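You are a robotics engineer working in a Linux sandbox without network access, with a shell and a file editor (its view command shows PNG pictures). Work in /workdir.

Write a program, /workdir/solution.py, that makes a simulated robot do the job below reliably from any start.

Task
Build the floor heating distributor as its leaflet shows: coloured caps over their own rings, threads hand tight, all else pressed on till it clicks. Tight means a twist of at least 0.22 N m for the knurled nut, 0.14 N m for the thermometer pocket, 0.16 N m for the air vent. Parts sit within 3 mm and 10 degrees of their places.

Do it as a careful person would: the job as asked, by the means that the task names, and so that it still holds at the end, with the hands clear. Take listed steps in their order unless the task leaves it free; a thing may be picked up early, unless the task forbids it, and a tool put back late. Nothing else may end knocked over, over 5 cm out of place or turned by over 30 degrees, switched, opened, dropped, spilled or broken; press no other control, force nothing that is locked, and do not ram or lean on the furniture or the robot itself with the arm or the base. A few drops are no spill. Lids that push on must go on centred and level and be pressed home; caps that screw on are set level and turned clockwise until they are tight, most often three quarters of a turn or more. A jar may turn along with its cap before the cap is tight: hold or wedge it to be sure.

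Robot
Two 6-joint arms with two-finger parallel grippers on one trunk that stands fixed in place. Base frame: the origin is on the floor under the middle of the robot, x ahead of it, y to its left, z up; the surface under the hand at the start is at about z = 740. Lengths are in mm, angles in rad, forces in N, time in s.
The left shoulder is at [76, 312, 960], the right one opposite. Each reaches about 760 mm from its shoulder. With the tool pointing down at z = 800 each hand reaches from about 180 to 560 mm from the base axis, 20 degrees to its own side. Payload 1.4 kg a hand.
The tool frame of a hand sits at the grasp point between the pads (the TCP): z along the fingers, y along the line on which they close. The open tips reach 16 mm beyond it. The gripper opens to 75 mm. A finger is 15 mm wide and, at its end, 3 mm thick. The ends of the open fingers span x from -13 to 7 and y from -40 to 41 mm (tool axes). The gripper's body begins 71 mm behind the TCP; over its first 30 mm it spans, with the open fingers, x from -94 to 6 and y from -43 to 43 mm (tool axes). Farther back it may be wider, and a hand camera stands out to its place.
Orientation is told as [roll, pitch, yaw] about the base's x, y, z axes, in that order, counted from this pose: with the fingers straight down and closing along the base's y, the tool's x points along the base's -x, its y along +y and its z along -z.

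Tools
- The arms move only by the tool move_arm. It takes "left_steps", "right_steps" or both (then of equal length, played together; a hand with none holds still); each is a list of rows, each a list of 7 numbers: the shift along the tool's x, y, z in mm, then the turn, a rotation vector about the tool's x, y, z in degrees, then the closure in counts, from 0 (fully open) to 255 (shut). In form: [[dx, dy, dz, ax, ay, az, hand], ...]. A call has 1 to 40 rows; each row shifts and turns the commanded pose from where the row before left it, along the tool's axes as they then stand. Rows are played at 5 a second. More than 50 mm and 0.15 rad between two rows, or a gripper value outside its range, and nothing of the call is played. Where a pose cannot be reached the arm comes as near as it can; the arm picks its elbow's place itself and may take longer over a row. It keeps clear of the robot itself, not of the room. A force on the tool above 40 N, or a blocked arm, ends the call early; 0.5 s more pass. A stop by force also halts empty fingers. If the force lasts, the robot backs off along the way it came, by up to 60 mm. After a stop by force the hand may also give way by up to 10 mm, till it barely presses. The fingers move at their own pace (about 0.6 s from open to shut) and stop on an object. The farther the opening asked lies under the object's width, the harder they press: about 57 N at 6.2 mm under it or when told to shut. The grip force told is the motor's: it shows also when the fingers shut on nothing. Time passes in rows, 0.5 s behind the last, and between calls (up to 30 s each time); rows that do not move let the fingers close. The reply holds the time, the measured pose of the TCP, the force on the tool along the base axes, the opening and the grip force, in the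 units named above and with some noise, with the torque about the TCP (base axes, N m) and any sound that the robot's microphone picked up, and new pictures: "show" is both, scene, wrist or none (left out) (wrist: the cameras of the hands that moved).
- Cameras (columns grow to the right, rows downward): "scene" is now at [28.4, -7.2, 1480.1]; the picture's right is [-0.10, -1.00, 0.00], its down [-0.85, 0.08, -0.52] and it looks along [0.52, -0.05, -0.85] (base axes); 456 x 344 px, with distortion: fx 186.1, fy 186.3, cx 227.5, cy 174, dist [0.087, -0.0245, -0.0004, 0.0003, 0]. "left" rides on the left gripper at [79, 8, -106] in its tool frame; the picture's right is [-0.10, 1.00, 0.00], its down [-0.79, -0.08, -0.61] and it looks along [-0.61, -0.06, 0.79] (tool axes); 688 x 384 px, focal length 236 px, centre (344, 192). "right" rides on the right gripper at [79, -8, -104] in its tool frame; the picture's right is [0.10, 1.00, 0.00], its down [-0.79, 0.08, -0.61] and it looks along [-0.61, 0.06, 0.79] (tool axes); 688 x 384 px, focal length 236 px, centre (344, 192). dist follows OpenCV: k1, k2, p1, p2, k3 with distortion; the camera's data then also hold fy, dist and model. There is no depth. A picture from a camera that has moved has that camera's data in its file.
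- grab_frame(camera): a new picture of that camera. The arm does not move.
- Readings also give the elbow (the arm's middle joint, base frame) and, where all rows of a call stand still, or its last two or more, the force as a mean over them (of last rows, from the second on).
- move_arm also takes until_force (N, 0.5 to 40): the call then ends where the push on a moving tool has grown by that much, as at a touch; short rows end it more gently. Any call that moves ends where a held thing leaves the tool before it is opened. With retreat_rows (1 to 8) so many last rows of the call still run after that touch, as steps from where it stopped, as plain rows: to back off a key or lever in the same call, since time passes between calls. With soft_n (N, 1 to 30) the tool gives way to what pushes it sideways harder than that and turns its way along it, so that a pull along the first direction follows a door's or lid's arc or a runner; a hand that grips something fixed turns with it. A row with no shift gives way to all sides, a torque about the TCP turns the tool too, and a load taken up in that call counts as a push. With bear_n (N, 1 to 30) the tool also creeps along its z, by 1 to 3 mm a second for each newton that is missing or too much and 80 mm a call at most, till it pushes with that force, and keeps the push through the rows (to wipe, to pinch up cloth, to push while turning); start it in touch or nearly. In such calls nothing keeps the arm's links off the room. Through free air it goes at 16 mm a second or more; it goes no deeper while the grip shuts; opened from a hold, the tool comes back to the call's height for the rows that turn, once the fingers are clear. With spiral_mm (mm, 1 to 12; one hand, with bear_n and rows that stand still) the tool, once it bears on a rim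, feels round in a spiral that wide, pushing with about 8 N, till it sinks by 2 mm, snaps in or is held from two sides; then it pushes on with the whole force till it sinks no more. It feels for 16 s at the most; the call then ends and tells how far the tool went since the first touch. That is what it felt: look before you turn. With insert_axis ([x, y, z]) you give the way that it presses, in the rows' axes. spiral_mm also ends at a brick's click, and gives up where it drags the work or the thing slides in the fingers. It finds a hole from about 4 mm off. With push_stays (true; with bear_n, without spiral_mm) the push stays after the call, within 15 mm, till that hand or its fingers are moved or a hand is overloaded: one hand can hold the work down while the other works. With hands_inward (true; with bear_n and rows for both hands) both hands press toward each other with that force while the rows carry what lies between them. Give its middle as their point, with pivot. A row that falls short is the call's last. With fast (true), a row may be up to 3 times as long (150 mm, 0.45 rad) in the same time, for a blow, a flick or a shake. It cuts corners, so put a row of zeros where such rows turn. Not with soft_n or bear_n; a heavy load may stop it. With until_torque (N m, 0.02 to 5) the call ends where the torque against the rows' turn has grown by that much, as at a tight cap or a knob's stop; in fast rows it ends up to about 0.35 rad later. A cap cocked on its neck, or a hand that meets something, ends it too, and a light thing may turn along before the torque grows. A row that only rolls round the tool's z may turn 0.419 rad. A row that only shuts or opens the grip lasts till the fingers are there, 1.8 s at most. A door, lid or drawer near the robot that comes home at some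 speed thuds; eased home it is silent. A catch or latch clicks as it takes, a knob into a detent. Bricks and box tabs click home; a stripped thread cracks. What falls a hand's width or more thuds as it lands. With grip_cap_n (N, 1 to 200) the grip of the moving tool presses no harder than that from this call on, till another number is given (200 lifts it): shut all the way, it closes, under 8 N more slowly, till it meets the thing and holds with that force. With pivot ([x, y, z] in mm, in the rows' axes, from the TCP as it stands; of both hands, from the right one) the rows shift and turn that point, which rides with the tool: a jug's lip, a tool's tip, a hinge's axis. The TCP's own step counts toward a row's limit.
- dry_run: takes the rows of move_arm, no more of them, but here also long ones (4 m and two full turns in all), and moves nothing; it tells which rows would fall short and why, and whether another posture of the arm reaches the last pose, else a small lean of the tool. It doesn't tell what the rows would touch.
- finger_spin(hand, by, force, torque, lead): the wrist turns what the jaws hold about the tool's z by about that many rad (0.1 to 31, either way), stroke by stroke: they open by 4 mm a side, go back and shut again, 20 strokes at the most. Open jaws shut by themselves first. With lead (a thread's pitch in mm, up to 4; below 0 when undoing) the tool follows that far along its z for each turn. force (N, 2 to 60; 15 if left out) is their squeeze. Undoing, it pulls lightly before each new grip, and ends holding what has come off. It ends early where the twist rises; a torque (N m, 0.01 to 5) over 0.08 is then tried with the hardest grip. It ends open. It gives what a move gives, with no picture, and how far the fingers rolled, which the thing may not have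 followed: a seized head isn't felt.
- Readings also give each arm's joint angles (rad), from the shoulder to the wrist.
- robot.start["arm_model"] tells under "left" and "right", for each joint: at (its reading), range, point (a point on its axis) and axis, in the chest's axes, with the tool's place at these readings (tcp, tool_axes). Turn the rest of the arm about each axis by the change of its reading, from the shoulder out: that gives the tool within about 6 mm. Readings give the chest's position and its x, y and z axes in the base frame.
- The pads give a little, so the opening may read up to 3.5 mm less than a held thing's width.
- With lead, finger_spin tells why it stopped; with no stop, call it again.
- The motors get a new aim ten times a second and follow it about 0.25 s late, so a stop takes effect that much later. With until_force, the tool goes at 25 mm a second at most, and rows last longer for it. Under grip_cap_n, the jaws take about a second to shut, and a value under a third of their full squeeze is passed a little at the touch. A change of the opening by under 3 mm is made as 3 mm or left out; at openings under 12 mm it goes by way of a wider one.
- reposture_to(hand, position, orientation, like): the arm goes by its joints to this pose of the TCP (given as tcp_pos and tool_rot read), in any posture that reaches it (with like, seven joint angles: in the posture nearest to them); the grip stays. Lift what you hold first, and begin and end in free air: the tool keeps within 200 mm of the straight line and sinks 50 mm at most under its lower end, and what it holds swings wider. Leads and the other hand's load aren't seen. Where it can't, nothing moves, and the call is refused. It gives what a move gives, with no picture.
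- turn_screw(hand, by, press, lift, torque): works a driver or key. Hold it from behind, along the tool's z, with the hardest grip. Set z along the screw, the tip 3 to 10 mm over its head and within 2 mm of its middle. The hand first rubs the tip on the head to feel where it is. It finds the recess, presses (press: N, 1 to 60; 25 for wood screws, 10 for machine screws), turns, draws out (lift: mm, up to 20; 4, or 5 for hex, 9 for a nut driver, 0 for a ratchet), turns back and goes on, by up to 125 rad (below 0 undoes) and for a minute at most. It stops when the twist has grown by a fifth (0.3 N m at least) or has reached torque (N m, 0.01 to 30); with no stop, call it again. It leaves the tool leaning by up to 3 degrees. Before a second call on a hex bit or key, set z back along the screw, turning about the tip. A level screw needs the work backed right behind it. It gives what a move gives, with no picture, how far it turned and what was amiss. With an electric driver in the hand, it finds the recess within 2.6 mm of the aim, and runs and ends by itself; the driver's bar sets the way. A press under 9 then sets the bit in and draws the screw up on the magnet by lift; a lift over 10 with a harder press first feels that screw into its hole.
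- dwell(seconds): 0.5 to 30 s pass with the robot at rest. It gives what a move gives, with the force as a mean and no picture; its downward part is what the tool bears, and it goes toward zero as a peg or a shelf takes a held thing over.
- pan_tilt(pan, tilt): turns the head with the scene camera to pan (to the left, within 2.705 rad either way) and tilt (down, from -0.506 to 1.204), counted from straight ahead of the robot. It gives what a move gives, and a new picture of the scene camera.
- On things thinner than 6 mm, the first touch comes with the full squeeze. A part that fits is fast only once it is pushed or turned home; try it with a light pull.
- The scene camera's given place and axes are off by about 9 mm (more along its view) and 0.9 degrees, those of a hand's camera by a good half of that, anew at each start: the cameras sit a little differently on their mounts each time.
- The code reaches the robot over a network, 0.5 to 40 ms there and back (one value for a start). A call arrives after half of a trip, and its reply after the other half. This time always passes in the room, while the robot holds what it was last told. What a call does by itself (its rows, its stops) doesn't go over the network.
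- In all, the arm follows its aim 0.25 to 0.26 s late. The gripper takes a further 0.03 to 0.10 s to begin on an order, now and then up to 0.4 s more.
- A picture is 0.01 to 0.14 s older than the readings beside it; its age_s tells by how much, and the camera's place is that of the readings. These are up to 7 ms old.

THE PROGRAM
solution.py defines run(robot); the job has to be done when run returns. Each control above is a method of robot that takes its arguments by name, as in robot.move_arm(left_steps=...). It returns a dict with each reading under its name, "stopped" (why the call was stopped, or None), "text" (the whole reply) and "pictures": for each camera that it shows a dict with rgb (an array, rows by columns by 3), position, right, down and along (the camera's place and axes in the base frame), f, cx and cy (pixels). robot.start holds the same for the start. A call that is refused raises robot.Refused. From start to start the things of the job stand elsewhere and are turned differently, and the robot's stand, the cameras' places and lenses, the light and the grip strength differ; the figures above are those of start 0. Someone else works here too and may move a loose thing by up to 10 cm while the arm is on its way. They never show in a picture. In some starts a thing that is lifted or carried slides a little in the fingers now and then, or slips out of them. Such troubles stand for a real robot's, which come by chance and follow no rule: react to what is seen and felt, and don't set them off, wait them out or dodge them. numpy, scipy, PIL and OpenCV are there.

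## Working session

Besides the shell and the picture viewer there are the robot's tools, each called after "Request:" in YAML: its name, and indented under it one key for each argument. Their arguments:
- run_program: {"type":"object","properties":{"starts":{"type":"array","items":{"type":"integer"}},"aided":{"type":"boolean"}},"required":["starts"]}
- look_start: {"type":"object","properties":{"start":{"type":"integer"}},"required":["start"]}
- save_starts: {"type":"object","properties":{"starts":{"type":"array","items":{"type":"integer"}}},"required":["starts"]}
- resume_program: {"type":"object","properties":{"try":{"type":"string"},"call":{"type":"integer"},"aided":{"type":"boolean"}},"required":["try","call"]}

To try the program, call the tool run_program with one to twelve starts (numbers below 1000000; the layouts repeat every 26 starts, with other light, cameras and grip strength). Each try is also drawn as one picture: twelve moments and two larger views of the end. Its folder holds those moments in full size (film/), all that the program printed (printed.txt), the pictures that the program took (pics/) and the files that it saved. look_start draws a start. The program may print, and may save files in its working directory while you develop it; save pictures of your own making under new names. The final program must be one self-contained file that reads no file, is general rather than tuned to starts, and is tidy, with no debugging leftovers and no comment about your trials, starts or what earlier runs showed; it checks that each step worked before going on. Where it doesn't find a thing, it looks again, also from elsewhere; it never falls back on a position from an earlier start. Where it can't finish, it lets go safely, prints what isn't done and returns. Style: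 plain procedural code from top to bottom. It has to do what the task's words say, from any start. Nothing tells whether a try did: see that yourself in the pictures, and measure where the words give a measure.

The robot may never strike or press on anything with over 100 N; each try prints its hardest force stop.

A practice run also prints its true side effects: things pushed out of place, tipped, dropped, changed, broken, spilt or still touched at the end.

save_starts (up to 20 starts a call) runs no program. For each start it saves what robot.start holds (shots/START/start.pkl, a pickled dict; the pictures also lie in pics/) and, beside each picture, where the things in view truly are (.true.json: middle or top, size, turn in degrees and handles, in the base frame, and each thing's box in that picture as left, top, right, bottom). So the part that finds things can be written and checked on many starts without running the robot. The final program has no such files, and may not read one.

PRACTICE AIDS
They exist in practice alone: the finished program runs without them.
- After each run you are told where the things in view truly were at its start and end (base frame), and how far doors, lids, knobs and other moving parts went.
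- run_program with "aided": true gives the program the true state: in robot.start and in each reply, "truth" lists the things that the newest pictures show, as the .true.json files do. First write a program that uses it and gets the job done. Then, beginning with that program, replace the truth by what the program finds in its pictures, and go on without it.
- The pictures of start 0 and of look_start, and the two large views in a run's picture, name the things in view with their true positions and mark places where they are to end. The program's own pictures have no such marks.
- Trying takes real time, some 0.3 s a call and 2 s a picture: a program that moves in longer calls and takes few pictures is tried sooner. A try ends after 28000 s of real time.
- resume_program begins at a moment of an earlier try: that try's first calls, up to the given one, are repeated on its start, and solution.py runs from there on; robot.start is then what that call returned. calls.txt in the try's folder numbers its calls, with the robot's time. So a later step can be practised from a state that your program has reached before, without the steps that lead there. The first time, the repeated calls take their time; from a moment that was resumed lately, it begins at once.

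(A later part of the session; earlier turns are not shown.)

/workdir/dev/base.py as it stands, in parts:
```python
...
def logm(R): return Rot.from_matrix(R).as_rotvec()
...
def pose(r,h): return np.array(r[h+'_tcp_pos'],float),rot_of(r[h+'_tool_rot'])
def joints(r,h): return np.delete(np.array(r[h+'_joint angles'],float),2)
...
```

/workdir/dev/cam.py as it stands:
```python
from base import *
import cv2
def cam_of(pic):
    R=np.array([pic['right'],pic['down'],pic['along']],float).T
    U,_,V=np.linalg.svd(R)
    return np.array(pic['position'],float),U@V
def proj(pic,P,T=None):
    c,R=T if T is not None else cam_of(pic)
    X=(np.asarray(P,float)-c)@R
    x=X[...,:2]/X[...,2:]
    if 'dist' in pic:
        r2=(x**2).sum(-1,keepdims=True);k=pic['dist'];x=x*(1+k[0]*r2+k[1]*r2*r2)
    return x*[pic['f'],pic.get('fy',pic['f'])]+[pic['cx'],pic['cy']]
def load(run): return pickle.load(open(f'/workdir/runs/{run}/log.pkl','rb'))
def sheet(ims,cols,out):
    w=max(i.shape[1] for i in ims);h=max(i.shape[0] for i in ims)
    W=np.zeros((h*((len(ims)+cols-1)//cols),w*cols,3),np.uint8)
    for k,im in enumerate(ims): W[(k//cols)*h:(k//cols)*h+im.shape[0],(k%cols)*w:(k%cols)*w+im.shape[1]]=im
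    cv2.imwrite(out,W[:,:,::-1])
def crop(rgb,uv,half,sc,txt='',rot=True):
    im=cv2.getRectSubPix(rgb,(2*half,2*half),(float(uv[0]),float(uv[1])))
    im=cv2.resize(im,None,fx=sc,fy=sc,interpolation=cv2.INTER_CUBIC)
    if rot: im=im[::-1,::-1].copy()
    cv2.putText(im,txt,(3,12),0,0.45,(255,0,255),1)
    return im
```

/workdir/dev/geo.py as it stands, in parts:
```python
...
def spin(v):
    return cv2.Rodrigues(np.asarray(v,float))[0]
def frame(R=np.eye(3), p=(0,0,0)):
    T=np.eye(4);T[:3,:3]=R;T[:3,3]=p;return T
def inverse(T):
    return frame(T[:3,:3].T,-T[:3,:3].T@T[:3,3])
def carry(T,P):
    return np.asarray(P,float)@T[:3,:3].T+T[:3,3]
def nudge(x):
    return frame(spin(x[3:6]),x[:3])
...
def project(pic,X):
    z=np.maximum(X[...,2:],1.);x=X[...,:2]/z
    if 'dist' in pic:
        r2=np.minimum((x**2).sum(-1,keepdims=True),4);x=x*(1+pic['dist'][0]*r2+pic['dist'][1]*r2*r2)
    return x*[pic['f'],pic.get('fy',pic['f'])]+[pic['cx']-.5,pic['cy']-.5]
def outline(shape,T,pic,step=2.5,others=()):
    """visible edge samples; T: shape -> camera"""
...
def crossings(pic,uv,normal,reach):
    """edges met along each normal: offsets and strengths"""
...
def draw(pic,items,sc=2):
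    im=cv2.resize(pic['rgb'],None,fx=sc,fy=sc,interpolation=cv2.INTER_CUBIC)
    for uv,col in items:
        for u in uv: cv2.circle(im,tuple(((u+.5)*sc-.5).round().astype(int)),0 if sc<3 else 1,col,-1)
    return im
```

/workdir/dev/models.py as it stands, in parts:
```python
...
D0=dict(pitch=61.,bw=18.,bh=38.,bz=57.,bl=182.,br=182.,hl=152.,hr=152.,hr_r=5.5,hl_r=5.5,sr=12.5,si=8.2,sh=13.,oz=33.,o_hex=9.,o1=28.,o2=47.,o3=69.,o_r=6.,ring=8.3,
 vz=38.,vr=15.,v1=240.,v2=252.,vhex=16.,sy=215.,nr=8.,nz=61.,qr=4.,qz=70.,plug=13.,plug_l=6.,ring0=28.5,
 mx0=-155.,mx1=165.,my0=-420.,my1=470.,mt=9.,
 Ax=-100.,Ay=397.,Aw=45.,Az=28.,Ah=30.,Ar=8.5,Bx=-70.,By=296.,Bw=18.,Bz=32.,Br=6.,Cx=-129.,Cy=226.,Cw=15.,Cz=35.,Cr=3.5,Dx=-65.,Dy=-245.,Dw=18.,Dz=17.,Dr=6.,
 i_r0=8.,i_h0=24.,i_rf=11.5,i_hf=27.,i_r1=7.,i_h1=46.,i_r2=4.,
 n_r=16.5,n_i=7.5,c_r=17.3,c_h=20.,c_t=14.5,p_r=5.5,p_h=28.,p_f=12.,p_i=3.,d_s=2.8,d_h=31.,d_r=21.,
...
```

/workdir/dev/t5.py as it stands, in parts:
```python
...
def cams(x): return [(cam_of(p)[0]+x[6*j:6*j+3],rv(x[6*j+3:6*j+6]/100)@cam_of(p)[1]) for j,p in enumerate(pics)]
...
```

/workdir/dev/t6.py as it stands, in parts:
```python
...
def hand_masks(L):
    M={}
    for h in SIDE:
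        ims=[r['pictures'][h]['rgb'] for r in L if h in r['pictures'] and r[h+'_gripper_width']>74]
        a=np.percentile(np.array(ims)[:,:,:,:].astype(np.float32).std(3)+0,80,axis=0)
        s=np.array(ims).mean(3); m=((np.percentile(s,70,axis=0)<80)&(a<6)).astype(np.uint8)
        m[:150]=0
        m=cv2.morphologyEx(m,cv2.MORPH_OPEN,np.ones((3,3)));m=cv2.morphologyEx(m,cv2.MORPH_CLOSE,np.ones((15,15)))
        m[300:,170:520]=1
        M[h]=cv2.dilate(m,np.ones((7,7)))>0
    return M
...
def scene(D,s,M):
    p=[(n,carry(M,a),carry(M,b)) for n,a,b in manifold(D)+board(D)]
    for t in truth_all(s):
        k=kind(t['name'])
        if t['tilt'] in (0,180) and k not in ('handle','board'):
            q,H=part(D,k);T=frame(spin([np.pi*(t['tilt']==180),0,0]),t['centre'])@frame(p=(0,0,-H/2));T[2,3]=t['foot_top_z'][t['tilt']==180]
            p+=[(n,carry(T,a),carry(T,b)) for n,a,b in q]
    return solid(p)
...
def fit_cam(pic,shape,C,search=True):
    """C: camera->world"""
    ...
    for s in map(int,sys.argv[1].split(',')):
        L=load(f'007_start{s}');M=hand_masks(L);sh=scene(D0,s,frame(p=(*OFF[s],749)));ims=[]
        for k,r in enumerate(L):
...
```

View /workdir/v/a.png

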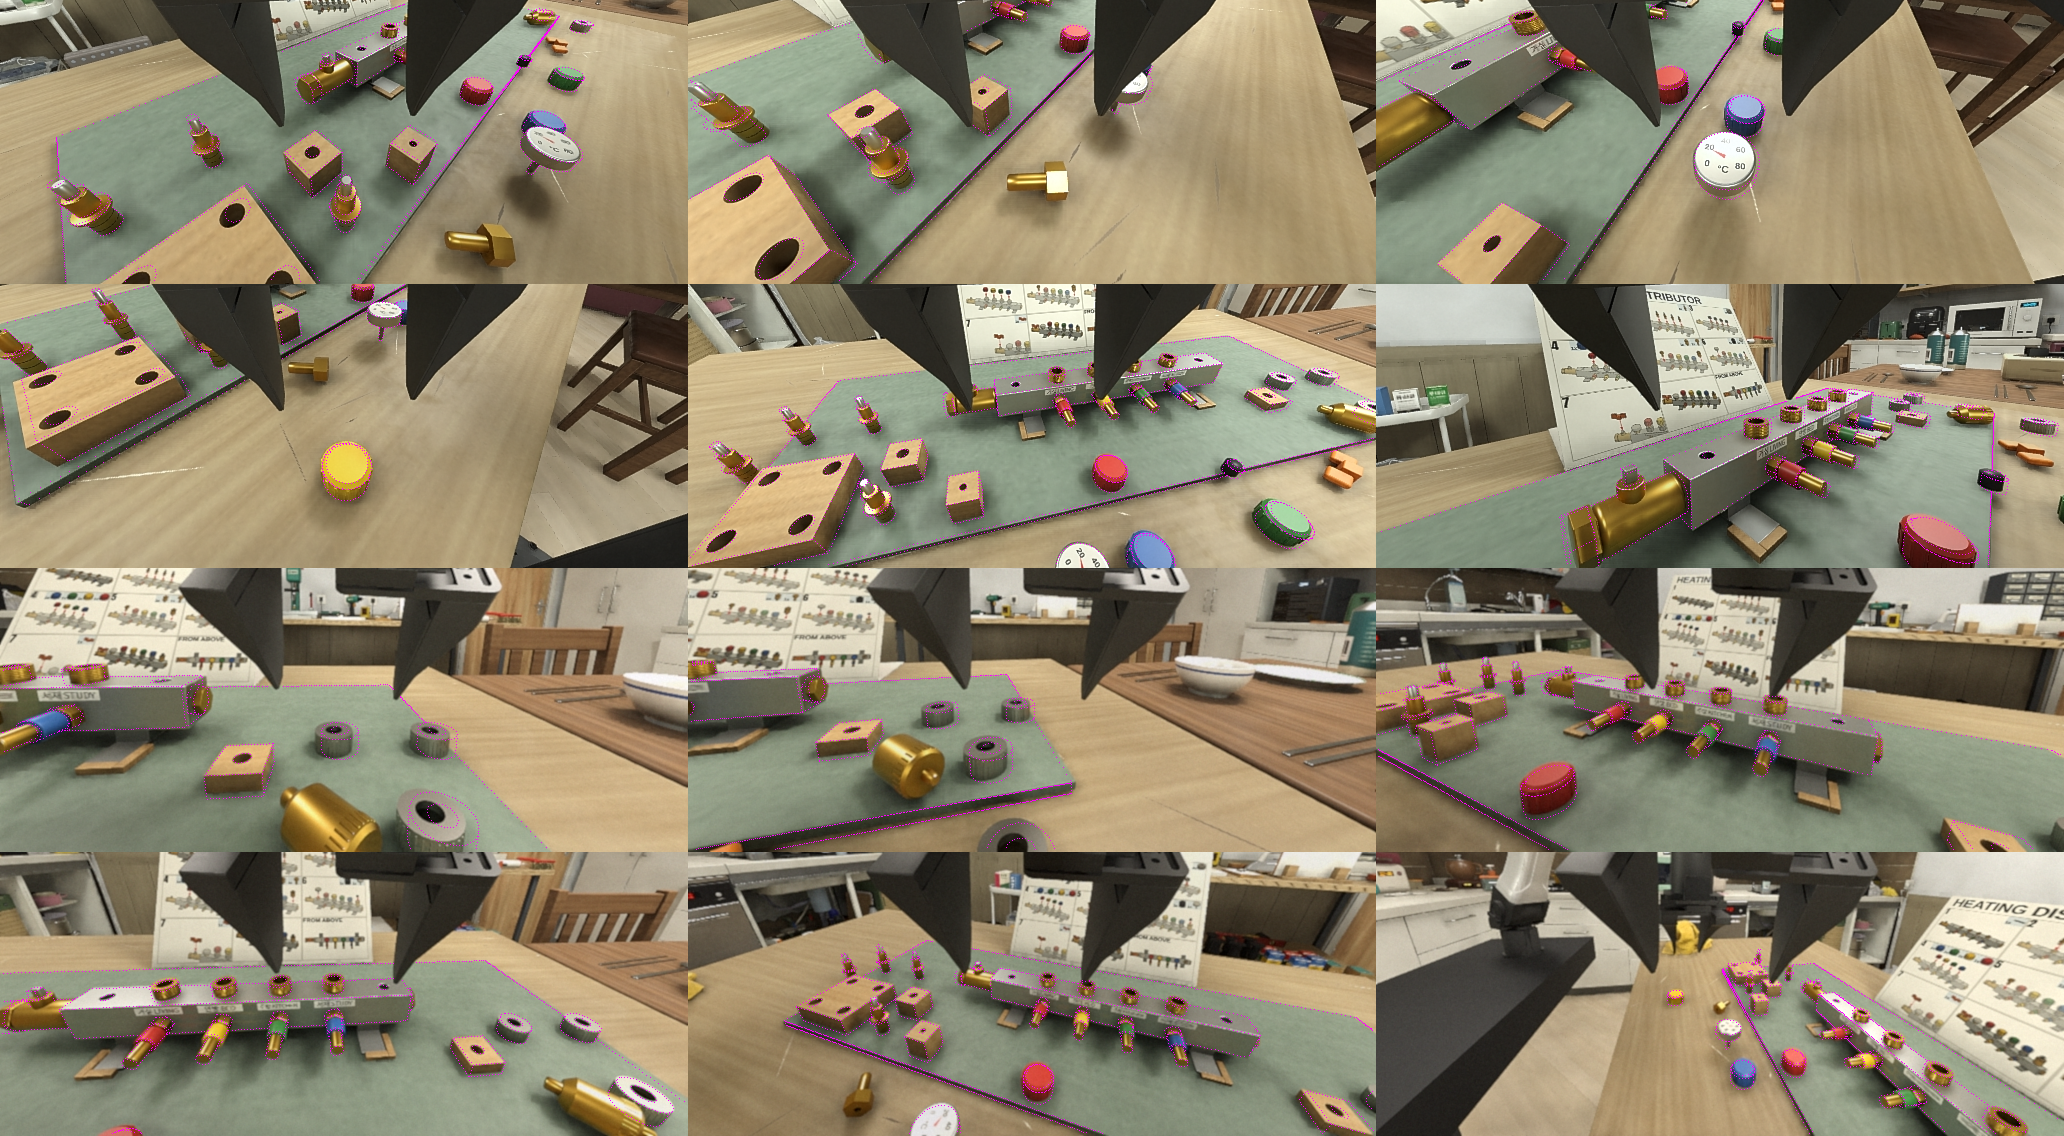

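```bash
cd /workdir/dev; cat > t7.py <<'EOF'
from t6 import *
OFF={0:[688,-62,0],8:[688,-62,0],3:[688,-162,0],21:[638,38,0]}
D=dict(D0)
if os.path.exists('ba.pkl'): D,OFF,cams=pickle.load(open('ba.pkl','rb'))
else: cams={}
def M(o): return frame(spin([0,0,o[2]/300]),(o[0],o[1],749))
pics={}
for s in OFF:
    L=load(f'007_start{s}');Mk=hand_masks(L);sh=scene(D,s,M(OFF[s]))
    for k,r in enumerate(L):
        for h,pic in r['pictures'].items():
            pic['mask']=Mk[h];pics[s,k]=pic;pic['hand']=h
            if (s,k) not in cams:
                c,R=cam_of(pic);C,sc,o=fit_cam(pic,sh,frame(R,c));cams[s,k]=C;pic.pop('slopes')
    print(s,'init',flush=True)
keys=[k for k in D if k not in ('mt',)];n=len(keys);S=list(OFF);NP=n+3*len(S)+3*len(S)*2
INT=np.zeros((len(S),2,3))
for sig in map(float,sys.argv[1].split(',')):
    H=np.eye(NP)*3.;b=np.zeros(NP);keep=[];scs=[]
    H[n+3*len(S):,n+3*len(S):]+=np.eye(6*len(S))*float(sys.argv[2])
    for si,s in enumerate(S):
        sh=scene(D,s,M(OFF[s]))
        dE=[(scene({**D,k:D[k]+.01},s,M(OFF[s]))['ends']-sh['ends'])*100 for k in keys]
        dE+=[(scene(D,s,M(np.array(OFF[s])+e))['ends']-sh['ends'])*100 for e in np.eye(3)*.01]
        dE=np.array(dE,np.float32)
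        for (s2,k),pic in pics.items():
            if s2!=s: continue
            C=cams[s,k];o=outline(sh,inverse(C),pic,3)
            off,st=crossings(pic,o['uv'],o['normal'],3*sig+1);pic.pop('slopes')
            Jc=np.array([((project(pic,carry(inverse(C@nudge(e)),o['P']))-o['uv'])*o['normal']).sum(1) for e in np.diag([.1]*3+[.001]*3)]).T
            JP=np.array([((project(pic,carry(inverse(C),o['P']+e))-o['uv'])*o['normal']).sum(1)*100 for e in np.eye(3)*.01]).T
            dP=dE[:,o['idx'],0]*(1-o['part'][:,None])+dE[:,o['idx'],1]*o['part'][:,None]
            Jd=np.zeros((len(JP),NP));j=(dP*JP).sum(2).T;Jd[:,:n]=j[:,:n];Jd[:,n+3*si:n+3*si+3]=j[:,n:]
            q=n+3*len(S)+6*si+3*(pic['hand']=='left')
            Jd[:,q]=((o['uv']-[344,192])*o['normal']).sum(1)/236;Jd[:,q+1:q+3]=o['normal']
            w=st*np.exp(-.5*(off/sig)**2);W=w.sum(1);r=(w*off).sum(1)/(W+1e-9);W=W/(W+.1);r*=1.3
            A=np.linalg.inv(Jc.T@(Jc*W[:,None])+np.eye(6)*1e-3);B=Jc.T@(Jd*W[:,None]);g=Jc.T@(W*r)
            H+=Jd.T@(Jd*W[:,None])-B.T@A@B;b+=Jd.T@(W*r)-B.T@A@g;keep.append((s,k,A,B,g));scs.append(w.max(1).mean())
    x=np.linalg.solve(H,b)
    for i,k in enumerate(keys): D[k]+=x[i]
    for si,s in enumerate(S): OFF[s]=np.array(OFF[s])+x[n+3*si:n+3*si+3]
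    dI=x[n+3*len(S):].reshape(-1,2,3);INT+=dI
    for (s,k),pic in pics.items():
        d=dI[S.index(s),int(pic['hand']=='left')];pic['f']+=d[0];pic['cx']+=d[1];pic['cy']+=d[2]
    for s,k,A,B,g in keep: cams[s,k]=cams[s,k]@nudge(A@(g-B@x)*([.1]*3+[.001]*3))
    print(sig,np.mean(scs),np.min(scs),np.abs(x).max(),flush=True)
pickle.dump((D,OFF,cams),open('ba.pkl','wb'))
print({k:round(float(v),1) for k,v in D.items()},OFF,INT.reshape(-1,3))
EOF
export OMP_NUM_THREADS=1 OPENBLAS_NUM_THREADS=1; time python3 t7.py 5,5,4,3,3,2,2,1.5 1e8
```

```text
0 init
8 init
3 init
21 init
5.0 0.46418623874102066 0.23853017946234134 5.170184488941011
5.0 0.48558669302847557 0.23429994087594513 1.8868001903596314
4.0 0.47283007257917264 0.21920827275768395 0.9833838118706918
3.0 0.4578729185244126 0.2065783616880966 0.9845282941493739
3.0 0.46156254926504375 0.20548607696410692 0.49342041569283657
2.0 0.4352007119914361 0.18429615202457464 0.8964343093881111
2.0 0.4410105848688474 0.1915948913067064 2.0543216615415454
1.5 0.42448370255622064 0.17990911015776884 1.2181937248924977
{'pitch': 62.0, 'bw': 20.0, 'bh': 39.3, 'bz': 55.6, 'bl': 185.3, 'br': 184.7, 'hl': 155.3, 'hr': 154.8, 'hr_r': 6.0, 'hl_r': 5.9, 'sr': 11.7, 'si': 7.7, 'sh': 14.4, 'oz': 31.7, 'o_hex': 8.8, 'o1': 33.1, 'o2': 51.6, 'o3': 69.9, 'o_r': 5.8, 'ring': 9.1, 'vz': 35.8, 'vr': 15.3, 'v1': 241.0, 'v2': 252.7, 'vhex': 15.2, 'sy': 218.3, 'nr': 8.5, 'nz': 59.7, 'qr': 3.5, 'qz': 69.2, 'plug': 14.2, 'plug_l': 3.0, 'ring0': 32.5, 'mx0': -159.6, 'mx1': 169.0, 'my0': -423.8, 'my1': 474.3, 'mt': 9.0, 'Ax': -99.7, 'Ay': 405.3, 'Aw': 46.8, 'Az': 25.9, 'Ah': 30.0, 'Ar': 8.5, 'Bx': -69.8, 'By': 300.2, 'Bw': 18.6, 'Bz': 29.9, 'Br': 6.5, 'Cx': -129.9, 'Cy': 230.2, 'Cw': 15.4, 'Cz': 33.0, 'Cr': 3.4, 'Dx': -64.9, 'Dy': -244.8, 'Dw': 18.5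, 'Dz': 13.7, 'Dr': 6.1, 'i_r0': 7.3, 'i_h0': 25.9, 'i_rf': 11.4, 'i_hf': 26.3, 'i_r1': 6.6, 'i_h1': 45.7, 'i_r2': 3.6, 'n_r': 17.0, 'n_i': 7.2, 'c_r': 18.1, 'c_h': 19.9, 'c_t': 15.4, 'p_r': 5.5, 'p_h': 28.0, 'p_f': 12.0, 'p_i': 3.0, 'd_s': 2.7, 'd_h': 30.6, 'd_r': 20.3, 'a_r0': 5.0, 'a_h0': 9.8, 'a_r1': 7.0, 'a_h1': 16.8, 'a_r': 15.7, 'a_h2': 54.1, 'a_r2': 15.2, 'a_h3': 55.3, 'a_r3': 3.5, 'v_r': 8.2, 'v_h': 14.3, 'v_t': 7.5, 'v_i': 4.0} {0: array([689.85, -65.19,   0.1 ]), 8: array([689.77, -65.17,   0.12]), 3: array([ 690.47, -167.89,    0.63]), 21: array([639.76,  34.85,   0.17])} [[-0.  0. -0.]
 [-0.  0.  0.]
 [-0. -0. -0.]
 [-0.  0.  0.]
 [-0.  0. -0.]
 [ 0. -0. -0.]
 [-0. -0.  0.]
 [-0.  0. -0.]]
real	2m39.543s
user	2m37.552s
sys	0m2.391s
```

```bash
cd /workdir/dev; export OMP_NUM_THREADS=1 OPENBLAS_NUM_THREADS=1; python3 - <<'EOF'
import pickle,numpy as np
D,OFF,cams=pickle.load(open('ba.pkl','rb'))
OFF[3]=[690,-165,0];D.update(bh=40,bz=56,sh=14,i_h0=24.5,i_hf=27,oz=32)
cams={k:v for k,v in cams.items() if k[0]!=3}
pickle.dump((D,OFF,cams),open('ba.pkl','wb'))
EOF
python3 t7.py 3,2,2,1.5,1.2,1,1,.8,.8,.8 0; cat > t8.py <<'EOF'
from t6 import *
D,OFF,cams=pickle.load(open('ba.pkl','rb'))
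ims=[]
for s,k in ((0,18),(8,16),(21,33)):
    L=load(f'007_start{s}');Mk=hand_masks(L);o=OFF[s];sh=scene(D,s,frame(spin([0,0,o[2]/300]),(o[0],o[1],749)))
    h,pic=list(L[k]['pictures'].items())[0];pic['mask']=Mk[h]
    o=outline(sh,inverse(cams[s,k]),pic,2)
    ims.append(draw(pic,[(o['uv'],(255,0,255))],3)[::-1,::-1][560:])
sheet(ims,1,'/workdir/v/a.png')
EOF
python3 t8.py
```

```text
0 init
8 init
3 init
21 init
3.0 0.46724713051703654 0.2239722013978678 2.6531661137158404
2.0 0.4436991223609847 0.20833871911994525 0.9459768435507224
2.0 0.4431358193845801 0.21150341965630778 0.5913406220659267
1.5 0.4254294652726922 0.19871207330219354 0.6082247500767222
1.2 0.41149213865845113 0.18688106104777946 0.5926258103401502
1.0 0.3990037925917423 0.1779699969793253 0.381479775487779
1.0 0.40132239390054747 0.1796153047294574 0.37473815068695115
0.8 0.3814066014676391 0.16723369648690936 0.38211777372226274
0.8 0.3831941010202023 0.16756746233745173 0.32722770002239765
0.8 0.3861156793360097 0.1691355771404841 0.5279127354159697
{'pitch': 62.0, 'bw': 20.1, 'bh': 39.2, 'bz': 55.4, 'bl': 185.1, 'br': 184.8, 'hl': 155.1, 'hr': 154.9, 'hr_r': 5.9, 'hl_r': 5.8, 'sr': 11.9, 'si': 7.3, 'sh': 14.3, 'oz': 31.2, 'o_hex': 8.3, 'o1': 32.7, 'o2': 51.3, 'o3': 69.8, 'o_r': 6.1, 'ring': 9.3, 'vz': 35.7, 'vr': 15.4, 'v1': 241.3, 'v2': 252.7, 'vhex': 15.1, 'sy': 218.1, 'nr': 8.7, 'nz': 59.2, 'qr': 3.4, 'qz': 69.2, 'plug': 12.9, 'plug_l': 1.2, 'ring0': 33.2, 'mx0': -159.8, 'mx1': 168.0, 'my0': -424.2, 'my1': 474.2, 'mt': 9.0, 'Ax': -99.9, 'Ay': 405.2, 'Aw': 46.8, 'Az': 25.9, 'Ah': 30.0, 'Ar': 8.4, 'Bx': -70.0, 'By': 300.2, 'Bw': 18.6, 'Bz': 29.7, 'Br': 6.5, 'Cx': -130.0, 'Cy': 230.1, 'Cw': 15.4, 'Cz': 32.9, 'Cr': 3.4, 'Dx': -65.1, 'Dy': -245.0, 'Dw': 18.5, 'Dz': 13.5, 'Dr': 6.1, 'i_r0': 7.3,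 'i_h0': 27.2, 'i_rf': 11.4, 'i_hf': 27.1, 'i_r1': 6.7, 'i_h1': 45.8, 'i_r2': 3.7, 'n_r': 17.0, 'n_i': 7.1, 'c_r': 18.1, 'c_h': 19.8, 'c_t': 15.2, 'p_r': 5.5, 'p_h': 28.0, 'p_f': 12.0, 'p_i': 3.0, 'd_s': 2.8, 'd_h': 30.6, 'd_r': 20.3, 'a_r0': 5.0, 'a_h0': 9.4, 'a_r1': 7.3, 'a_h1': 17.7, 'a_r': 15.8, 'a_h2': 53.9, 'a_r2': 15.9, 'a_h3': 54.0, 'a_r3': 3.4, 'v_r': 8.3, 'v_h': 14.0, 'v_t': 6.8, 'v_i': 4.0} {0: array([690.03, -65.1 ,   0.13]), 8: array([689.99, -65.07,   0.16]), 3: array([ 690.09, -167.74,    0.06]), 21: array([639.94,  34.88,   0.18])} [[-0.65  0.36 -0.99]
 [-0.5   0.06 -0.68]
 [-0.43  0.08 -0.72]
 [ 0.02  0.03  0.47]
 [-0.17  0.15  1.07]
 [ 0.05 -1.32 -0.61]
 [-1.32  0.48 -1.26]
 [-0.53  0.14 -0.58]]
```

View /workdir/v/a.png

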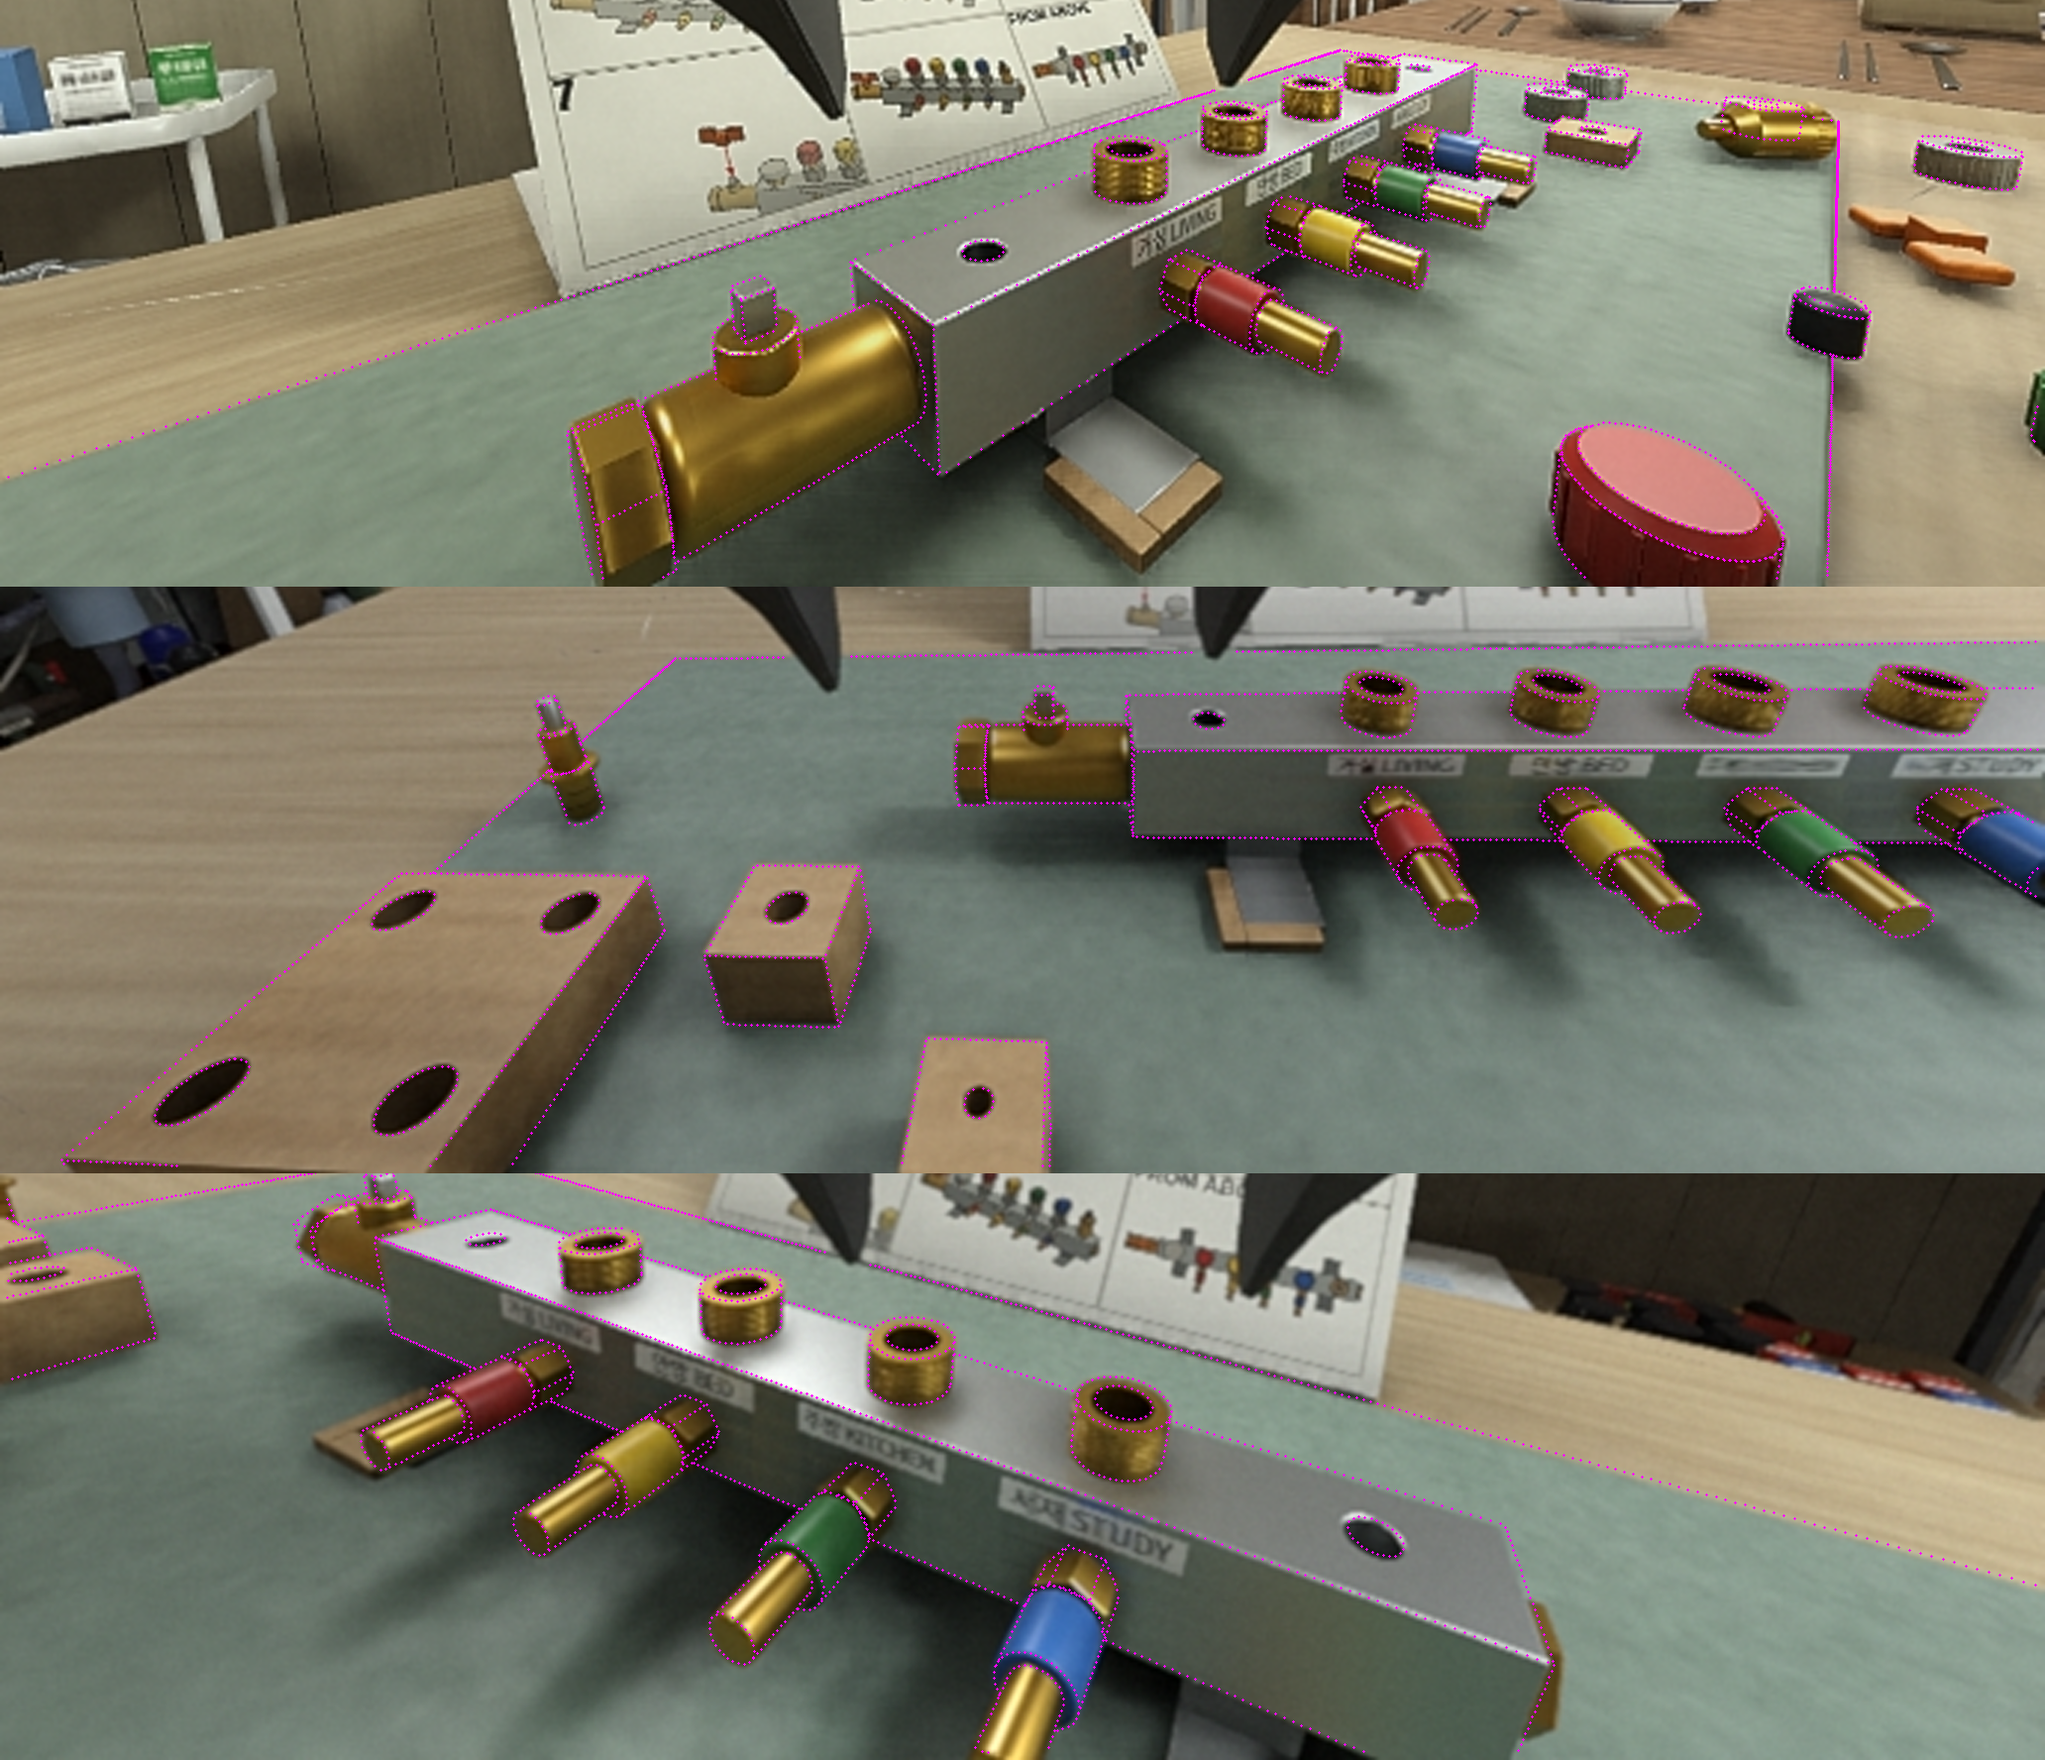

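```bash
cd /workdir/dev; export OMP_NUM_THREADS=1 OPENBLAS_NUM_THREADS=1; python3 t7.py 1.2,1,.8 1e8 | tail -9 | head -1 | cut -c1-50;  cat > t9.py <<'EOF'
from t6 import *
from scipy.optimize import least_squares
D,OFF,cams=pickle.load(open('ba.pkl','rb'))
MASS=[0,1.47,0.98,0.47,0.40,0.9]
def torques(h,q):
    p,R,P,A=fk(h,q,True)
    com=[P[0],(P[1]+P[2])/2,(P[2]+P[3])/2,(P[3]+P[4])/2,P[4]+R[:,2]*10,p-R[:,2]*85-R[:,0]*25]
    return np.array([sum(np.cross((com[j]-P[i])/1000,[0,0,-9.81*MASS[j]])@A[i] for j in range(i,6)) for i in range(6)])
def jac(h,q,c):
    p,R,P,A=fk(h,q,True)
    return np.vstack([np.cross(A,c-P).T,A.T*150])
for s in OFF:
    L=load(f'007_start{s}')
    for h in SIDE:
        rows=[]
        for k,r in enumerate(L):
            if h in r['pictures']:
                pic=r['pictures'][h];c,R=cam_of(pic);C=cams[s,k];q=joints(r,h);qp=joints(L[k-1],h)
                e=np.r_[C[:3,3]-c,logm(C[:3,:3]@R.T)*150]
                J=jac(h,q,c);Rt=pose(r,h)[1]
                Jm=np.zeros((6,6));Jm[:3,:3]=Rt;Jm[3:,3:]=Rt*150
                Jb=np.zeros((6,6));Jb[:3,:3]=np.eye(3);Jb[:3,3:]=np.cross(np.eye(3),c-[60,300*SIDE[h],960]).T;Jb[3:,3:]=np.eye(3)*150
                tq=torques(h,q)
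                rows.append((e,J,Jm,Jb,J*tq,J*np.tanh(tq/.05),J*np.tanh((q-qp)/.02),J*q))
        e=np.concatenate([r[0] for r in rows])
        print(s,h,len(rows),'raw',np.sqrt((e.reshape(-1,6)**2).mean(0)))
        for nm,use in (('off+mount',(1,2)),('+base',(1,2,3)),('+sag',(1,2,4)),('+lash_g',(1,2,5)),('+lash_dir',(1,2,6)),('+gain',(1,2,7)),('+sag+lg',(1,2,4,5)),('all',(1,2,4,5,6))):
            A=np.vstack([np.hstack([r[u] for u in use]) for r in rows])
            sig={1:[.03]*6,2:[5]*3+[.01]*3,3:[3]*3+[.01]*3,4:[.01,.005,.005,.03,.03,.03],5:[.01]*6,6:[.01]*6,7:[.02]*6};sg=np.concatenate([sig[u] for u in use])
            x=np.linalg.solve(A.T@A+np.diag(.25/sg**2),A.T@e);res=(e-A@x).reshape(-1,6)
            print('   %-10s'%nm,np.sqrt((res**2).mean(0)),np.degrees(x[12:]) if len(use)>2 and nm!='+base' and nm!='all' else '', np.r_[np.degrees(x[:6]),x[6:9],np.degrees(x[9:12])] if nm=='all' else '')
EOF
python3 t9.py
```

```text
0.8 0.3849547548860362 0.16476526664881475 0.26212
0 left 17 raw [2.32 3.05 0.98 3.39 4.95 3.39]
   off+mount  [0.62 1.01 0.59 0.35 0.43 0.41]  
   +base      [0.28 0.59 0.5  0.2  0.35 0.37]  
   +sag       [0.53 0.99 0.63 0.36 0.22 0.4 ] [ 0.    0.01  0.06  0.27 -1.09  0.03] 
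   +lash_g    [0.59 0.99 0.61 0.33 0.4  0.43] [ 0.    0.04 -0.05  0.15 -0.22  0.04] 
   +lash_dir  [0.6  1.02 0.38 0.37 0.45 0.37] [-0.01 -0.05  0.03 -0.02 -0.1  -0.01] 
   +gain      [0.65 0.87 0.63 0.38 0.38 0.41] [-0.3   0.02 -0.06 -0.19  0.4  -0.07] 
   +sag+lg    [0.53 0.98 0.63 0.32 0.22 0.43] [ 0.    0.01  0.06  0.27  0.09  0.03  0.    0.   -0.08  0.08 -0.21  0.06] 
   all        [0.5  0.95 0.4  0.34 0.34 0.38]  [-0.56 -0.16 -0.58  0.83 -0.58  1.28 -2.98  2.36  2.14  0.69  0.63 -0.21]
0 right 17 raw [ 9.34  8.64 11.99  3.89  2.33  5.03]
   off+mount  [1.09 0.96 0.78 0.96 0.71 0.28]  
   +base      [0.47 0.77 0.49 0.14 0.48 0.31]  
   +sag       [0.69 0.85 0.74 1.03 0.49 0.22] [ 0.    0.04  0.32  0.33  1.32 -0.02] 
   +lash_g    [1.09 0.96 0.78 0.95 0.71 0.29] [ 0.   -0.01 -0.03  0.14 -0.03 -0.11] 
   +lash_dir  [1.03 0.94 0.68 0.96 0.74 0.28] [-0.03 -0.06 -0.03 -0.1   0.01 -0.02] 
   +gain      [1.   0.9  0.65 0.99 0.54 0.23] [ 0.01 -0.05 -0.42 -0.31 -0.76  0.  ] 
   +sag+lg    [0.71 0.85 0.73 0.9  0.48 0.25] [ 0.    0.04  0.31  0.35  3.3  -0.02  0.   -0.08 -0.2   0.06 -0.39 -0.05] 
   all        [0.72 0.84 0.53 0.9  0.45 0.25]  [ -0.47  -0.83  -1.95   0.25  -0.58   1.74   3.52  -4.3  -13.48  -0.23  -0.23   0.36]
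8 left 17 raw [2.52 2.13 0.68 0.58 0.54 0.71]
   off+mount  [0.57 0.43 0.57 0.47 0.48 0.35]  
   +base      [0.22 0.41 0.27 0.22 0.37 0.31]  
   +sag       [0.39 0.34 0.45 0.42 0.17 0.37] [0.   0.04 0.13 0.4  0.68 0.04] 
   +lash_g    [0.57 0.42 0.57 0.46 0.49 0.36] [ 0.   -0.03  0.05  0.05  0.05  0.1 ] 
   +lash_dir  [0.5  0.39 0.53 0.46 0.41 0.3 ] [-0.01 -0.02 -0.04 -0.14 -0.14 -0.04] 
   +gain      [0.45 0.34 0.37 0.43 0.25 0.36] [ 0.01 -0.35 -0.54 -0.48 -0.14 -0.  ] 
   +sag+lg    [0.39 0.33 0.45 0.42 0.17 0.37] [ 0.    0.04  0.13  0.4   0.46  0.03  0.   -0.11 -0.01 -0.03  0.04  0.08] 
   all        [0.4  0.31 0.34 0.42 0.2  0.33]  [-0.16 -0.93 -0.12 -0.22 -0.07 -0.35  1.6  -0.4   1.33 -0.02 -0.18  0.05]
8 right 17 raw [ 5.53 13.87  2.44  2.23  2.11  7.96]
   off+mount  [1.14 7.19 0.88 0.66 0.59 0.66]  
   +base      [1.18 6.68 0.96 0.87 0.61 0.77]  
   +sag       [1.11 7.16 0.67 0.66 0.29 0.67] [ 0.    0.04  0.23  0.06 -0.01  0.02] 
   +lash_g    [1.14 7.19 0.88 0.67 0.59 0.65] [ 0.   -0.03  0.    0.11  0.03 -0.04] 
   +lash_dir  [1.21 6.76 0.78 1.1  0.87 0.96] [-0.21 -0.03 -0.1  -0.07 -0.35  0.34] 
   +gain      [1.17 6.96 0.8  0.66 0.35 0.71] [ 0.92  0.27 -0.11 -0.15 -0.32 -0.1 ] 
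   +sag+lg    [1.11 7.16 0.67 0.64 0.29 0.67] [ 0.    0.04  0.23  0.06  0.27  0.02  0.   -0.11 -0.09  0.05 -0.06  0.04] 
   all        [1.19 6.73 0.66 1.14 0.66 0.92]  [-0.37 -0.7  -0.82  0.55 -1.13 -2.92  1.65 -5.39 -0.74 -0.86  0.14 -0.04]
3 left 17 raw [4.11 6.37 6.57 4.36 2.67 4.12]
   off+mount  [2.88 5.99 1.72 1.24 1.48 1.75]  
   +base      [2.76 5.9  1.45 1.13 1.42 1.75]  
   +sag       [2.88 5.99 1.43 1.16 1.33 1.74] [ 0.    0.15 -0.15  0.3  -0.31  0.46] 
   +lash_g    [2.88 5.99 1.72 1.25 1.48 1.72] [ 0.   -0.09  0.08 -0.04 -0.08  1.02] 
   +lash_dir  [2.61 5.45 1.73 1.66 1.66 1.94] [ 0.14  0.02  0.08  0.14 -0.01 -0.68] 
   +gain      [2.95 5.95 1.27 1.15 1.35 1.77] [ 0.27  0.1  -0.64 -0.46  0.07 -0.06] 
   +sag+lg    [2.88 5.99 1.43 1.16 1.33 1.73] [ 0.    0.15 -0.15  0.31  0.05  0.45  0.   -0.32  0.19 -0.05 -0.06  1.01] 
   all        [2.65 5.37 1.34 1.72 1.57 1.63]  [-0.53 -3.27  2.02 -1.93 -0.73  1.73  1.55 -2.52 -2.54  0.35  1.19 -0.04]
3 right 17 raw [ 4.11 12.89  4.04  2.86  3.81  2.7 ]
   off+mount  [ 3.23 11.36  3.68  2.97  2.45  2.81]  
   +base      [ 2.92 11.28  3.    2.26  1.87  2.89]  
   +sag       [ 3.36 10.92  2.3   2.62  2.25  2.62] [ 0.    0.21 -0.32  2.64  7.53  0.06] 
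   +lash_g    [ 3.2  11.4   3.48  2.6   2.45  2.55] [ 0.   -0.1  -0.03  0.37  1.25  0.07] 
   +lash_dir  [ 3.23 11.27  3.61  2.87  2.31  2.97] [-0.17 -0.11 -0.14  0.17  0.02 -0.22] 
   +gain      [ 3.29 11.07  2.76  2.18  1.52  2.69] [-0.3   0.85 -0.92 -1.21 -4.65  0.96] 
   +sag+lg    [ 3.35 10.93  2.3   2.6   2.25  2.59] [ 0.    0.21 -0.33  2.63  5.32  0.06  0.   -0.47  0.18  0.09  0.47  0.13] 
   all        [ 3.02 10.6   2.38  2.64  2.58  2.56]  [ 0.61 -4.18  0.76 -0.29  0.53  0.44 -0.81 -6.68 20.53 -0.27 -1.91 -0.22]
21 left 17 raw [11.39  6.36  4.35  4.82  8.45  6.92]
   off+mount  [3.45 3.73 2.75 1.5  1.09 0.37]  
   +base      [0.45 0.7  0.52 0.35 0.31 0.32]  
   +sag       [2.86 3.79 1.45 0.93 1.45 0.39] [ 0.    0.25  0.06  1.04  2.36 -0.06] 
   +lash_g    [3.33 3.69 2.76 1.56 1.12 0.55] [ 0.   -0.15  0.2  -0.09  0.58 -0.16] 
   +lash_dir  [3.27 3.55 2.67 1.49 1.05 0.77] [ 0.14 -0.   -0.21 -0.26 -0.33 -0.19] 
   +gain      [1.24 1.07 1.01 0.84 1.08 1.36] [ 1.6   0.65 -1.28 -1.4  -1.95  0.39] 
   +sag+lg    [2.73 3.62 1.43 1.19 1.58 0.48] [ 0.    0.26  0.01  1.07 -3.97 -0.06  0.   -0.61  0.27 -0.25  1.05 -0.14] 
   all        [2.65 3.38 1.32 1.11 1.7  0.65]  [-0.1  -5.66  2.21 -2.77  0.24  2.96 11.6  -1.87  7.83  0.02 -0.55 -0.07]
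21 right 17 raw [ 6.77  3.14 11.52  5.72 10.57  5.46]
   off+mount  [ 5.11  3.46 11.25  1.49  3.94  0.29]  
   +base      [ 4.15  2.42 10.19  1.25  4.12  0.64]  
   +sag       [ 5.05  3.44 10.87  1.21  3.64  0.57] [ 0.   -0.2   0.41  1.06 -3.03  0.04] 
   +lash_g    [ 5.11  3.36 11.08  1.39  3.81  1.38] [ 0.    0.08 -0.01  0.26 -1.26 -0.06] 
   +lash_dir  [ 5.34  3.09 10.48  1.65  4.3   0.96] [-0.15  0.46 -0.06 -0.33  0.37  0.12] 
   +gain      [ 5.14  2.3  10.45  1.15  3.56  1.19] [-1.55 -2.58 -1.84 -2.01  3.2  -0.82] 
   +sag+lg    [ 5.04  3.29 10.82  1.3   3.63  0.9 ] [ 0.   -0.2   0.43  1.05  2.21  0.01  0.    0.39 -0.37  0.08 -1.12  0.02] 
   all        [5.41 2.85 9.86 1.34 4.08 0.9 ]  [ 0.07  4.02 -2.72  0.82 -0.1  -2.21 -6.7   3.17 -4.11  0.39  2.48 -0.28]
```

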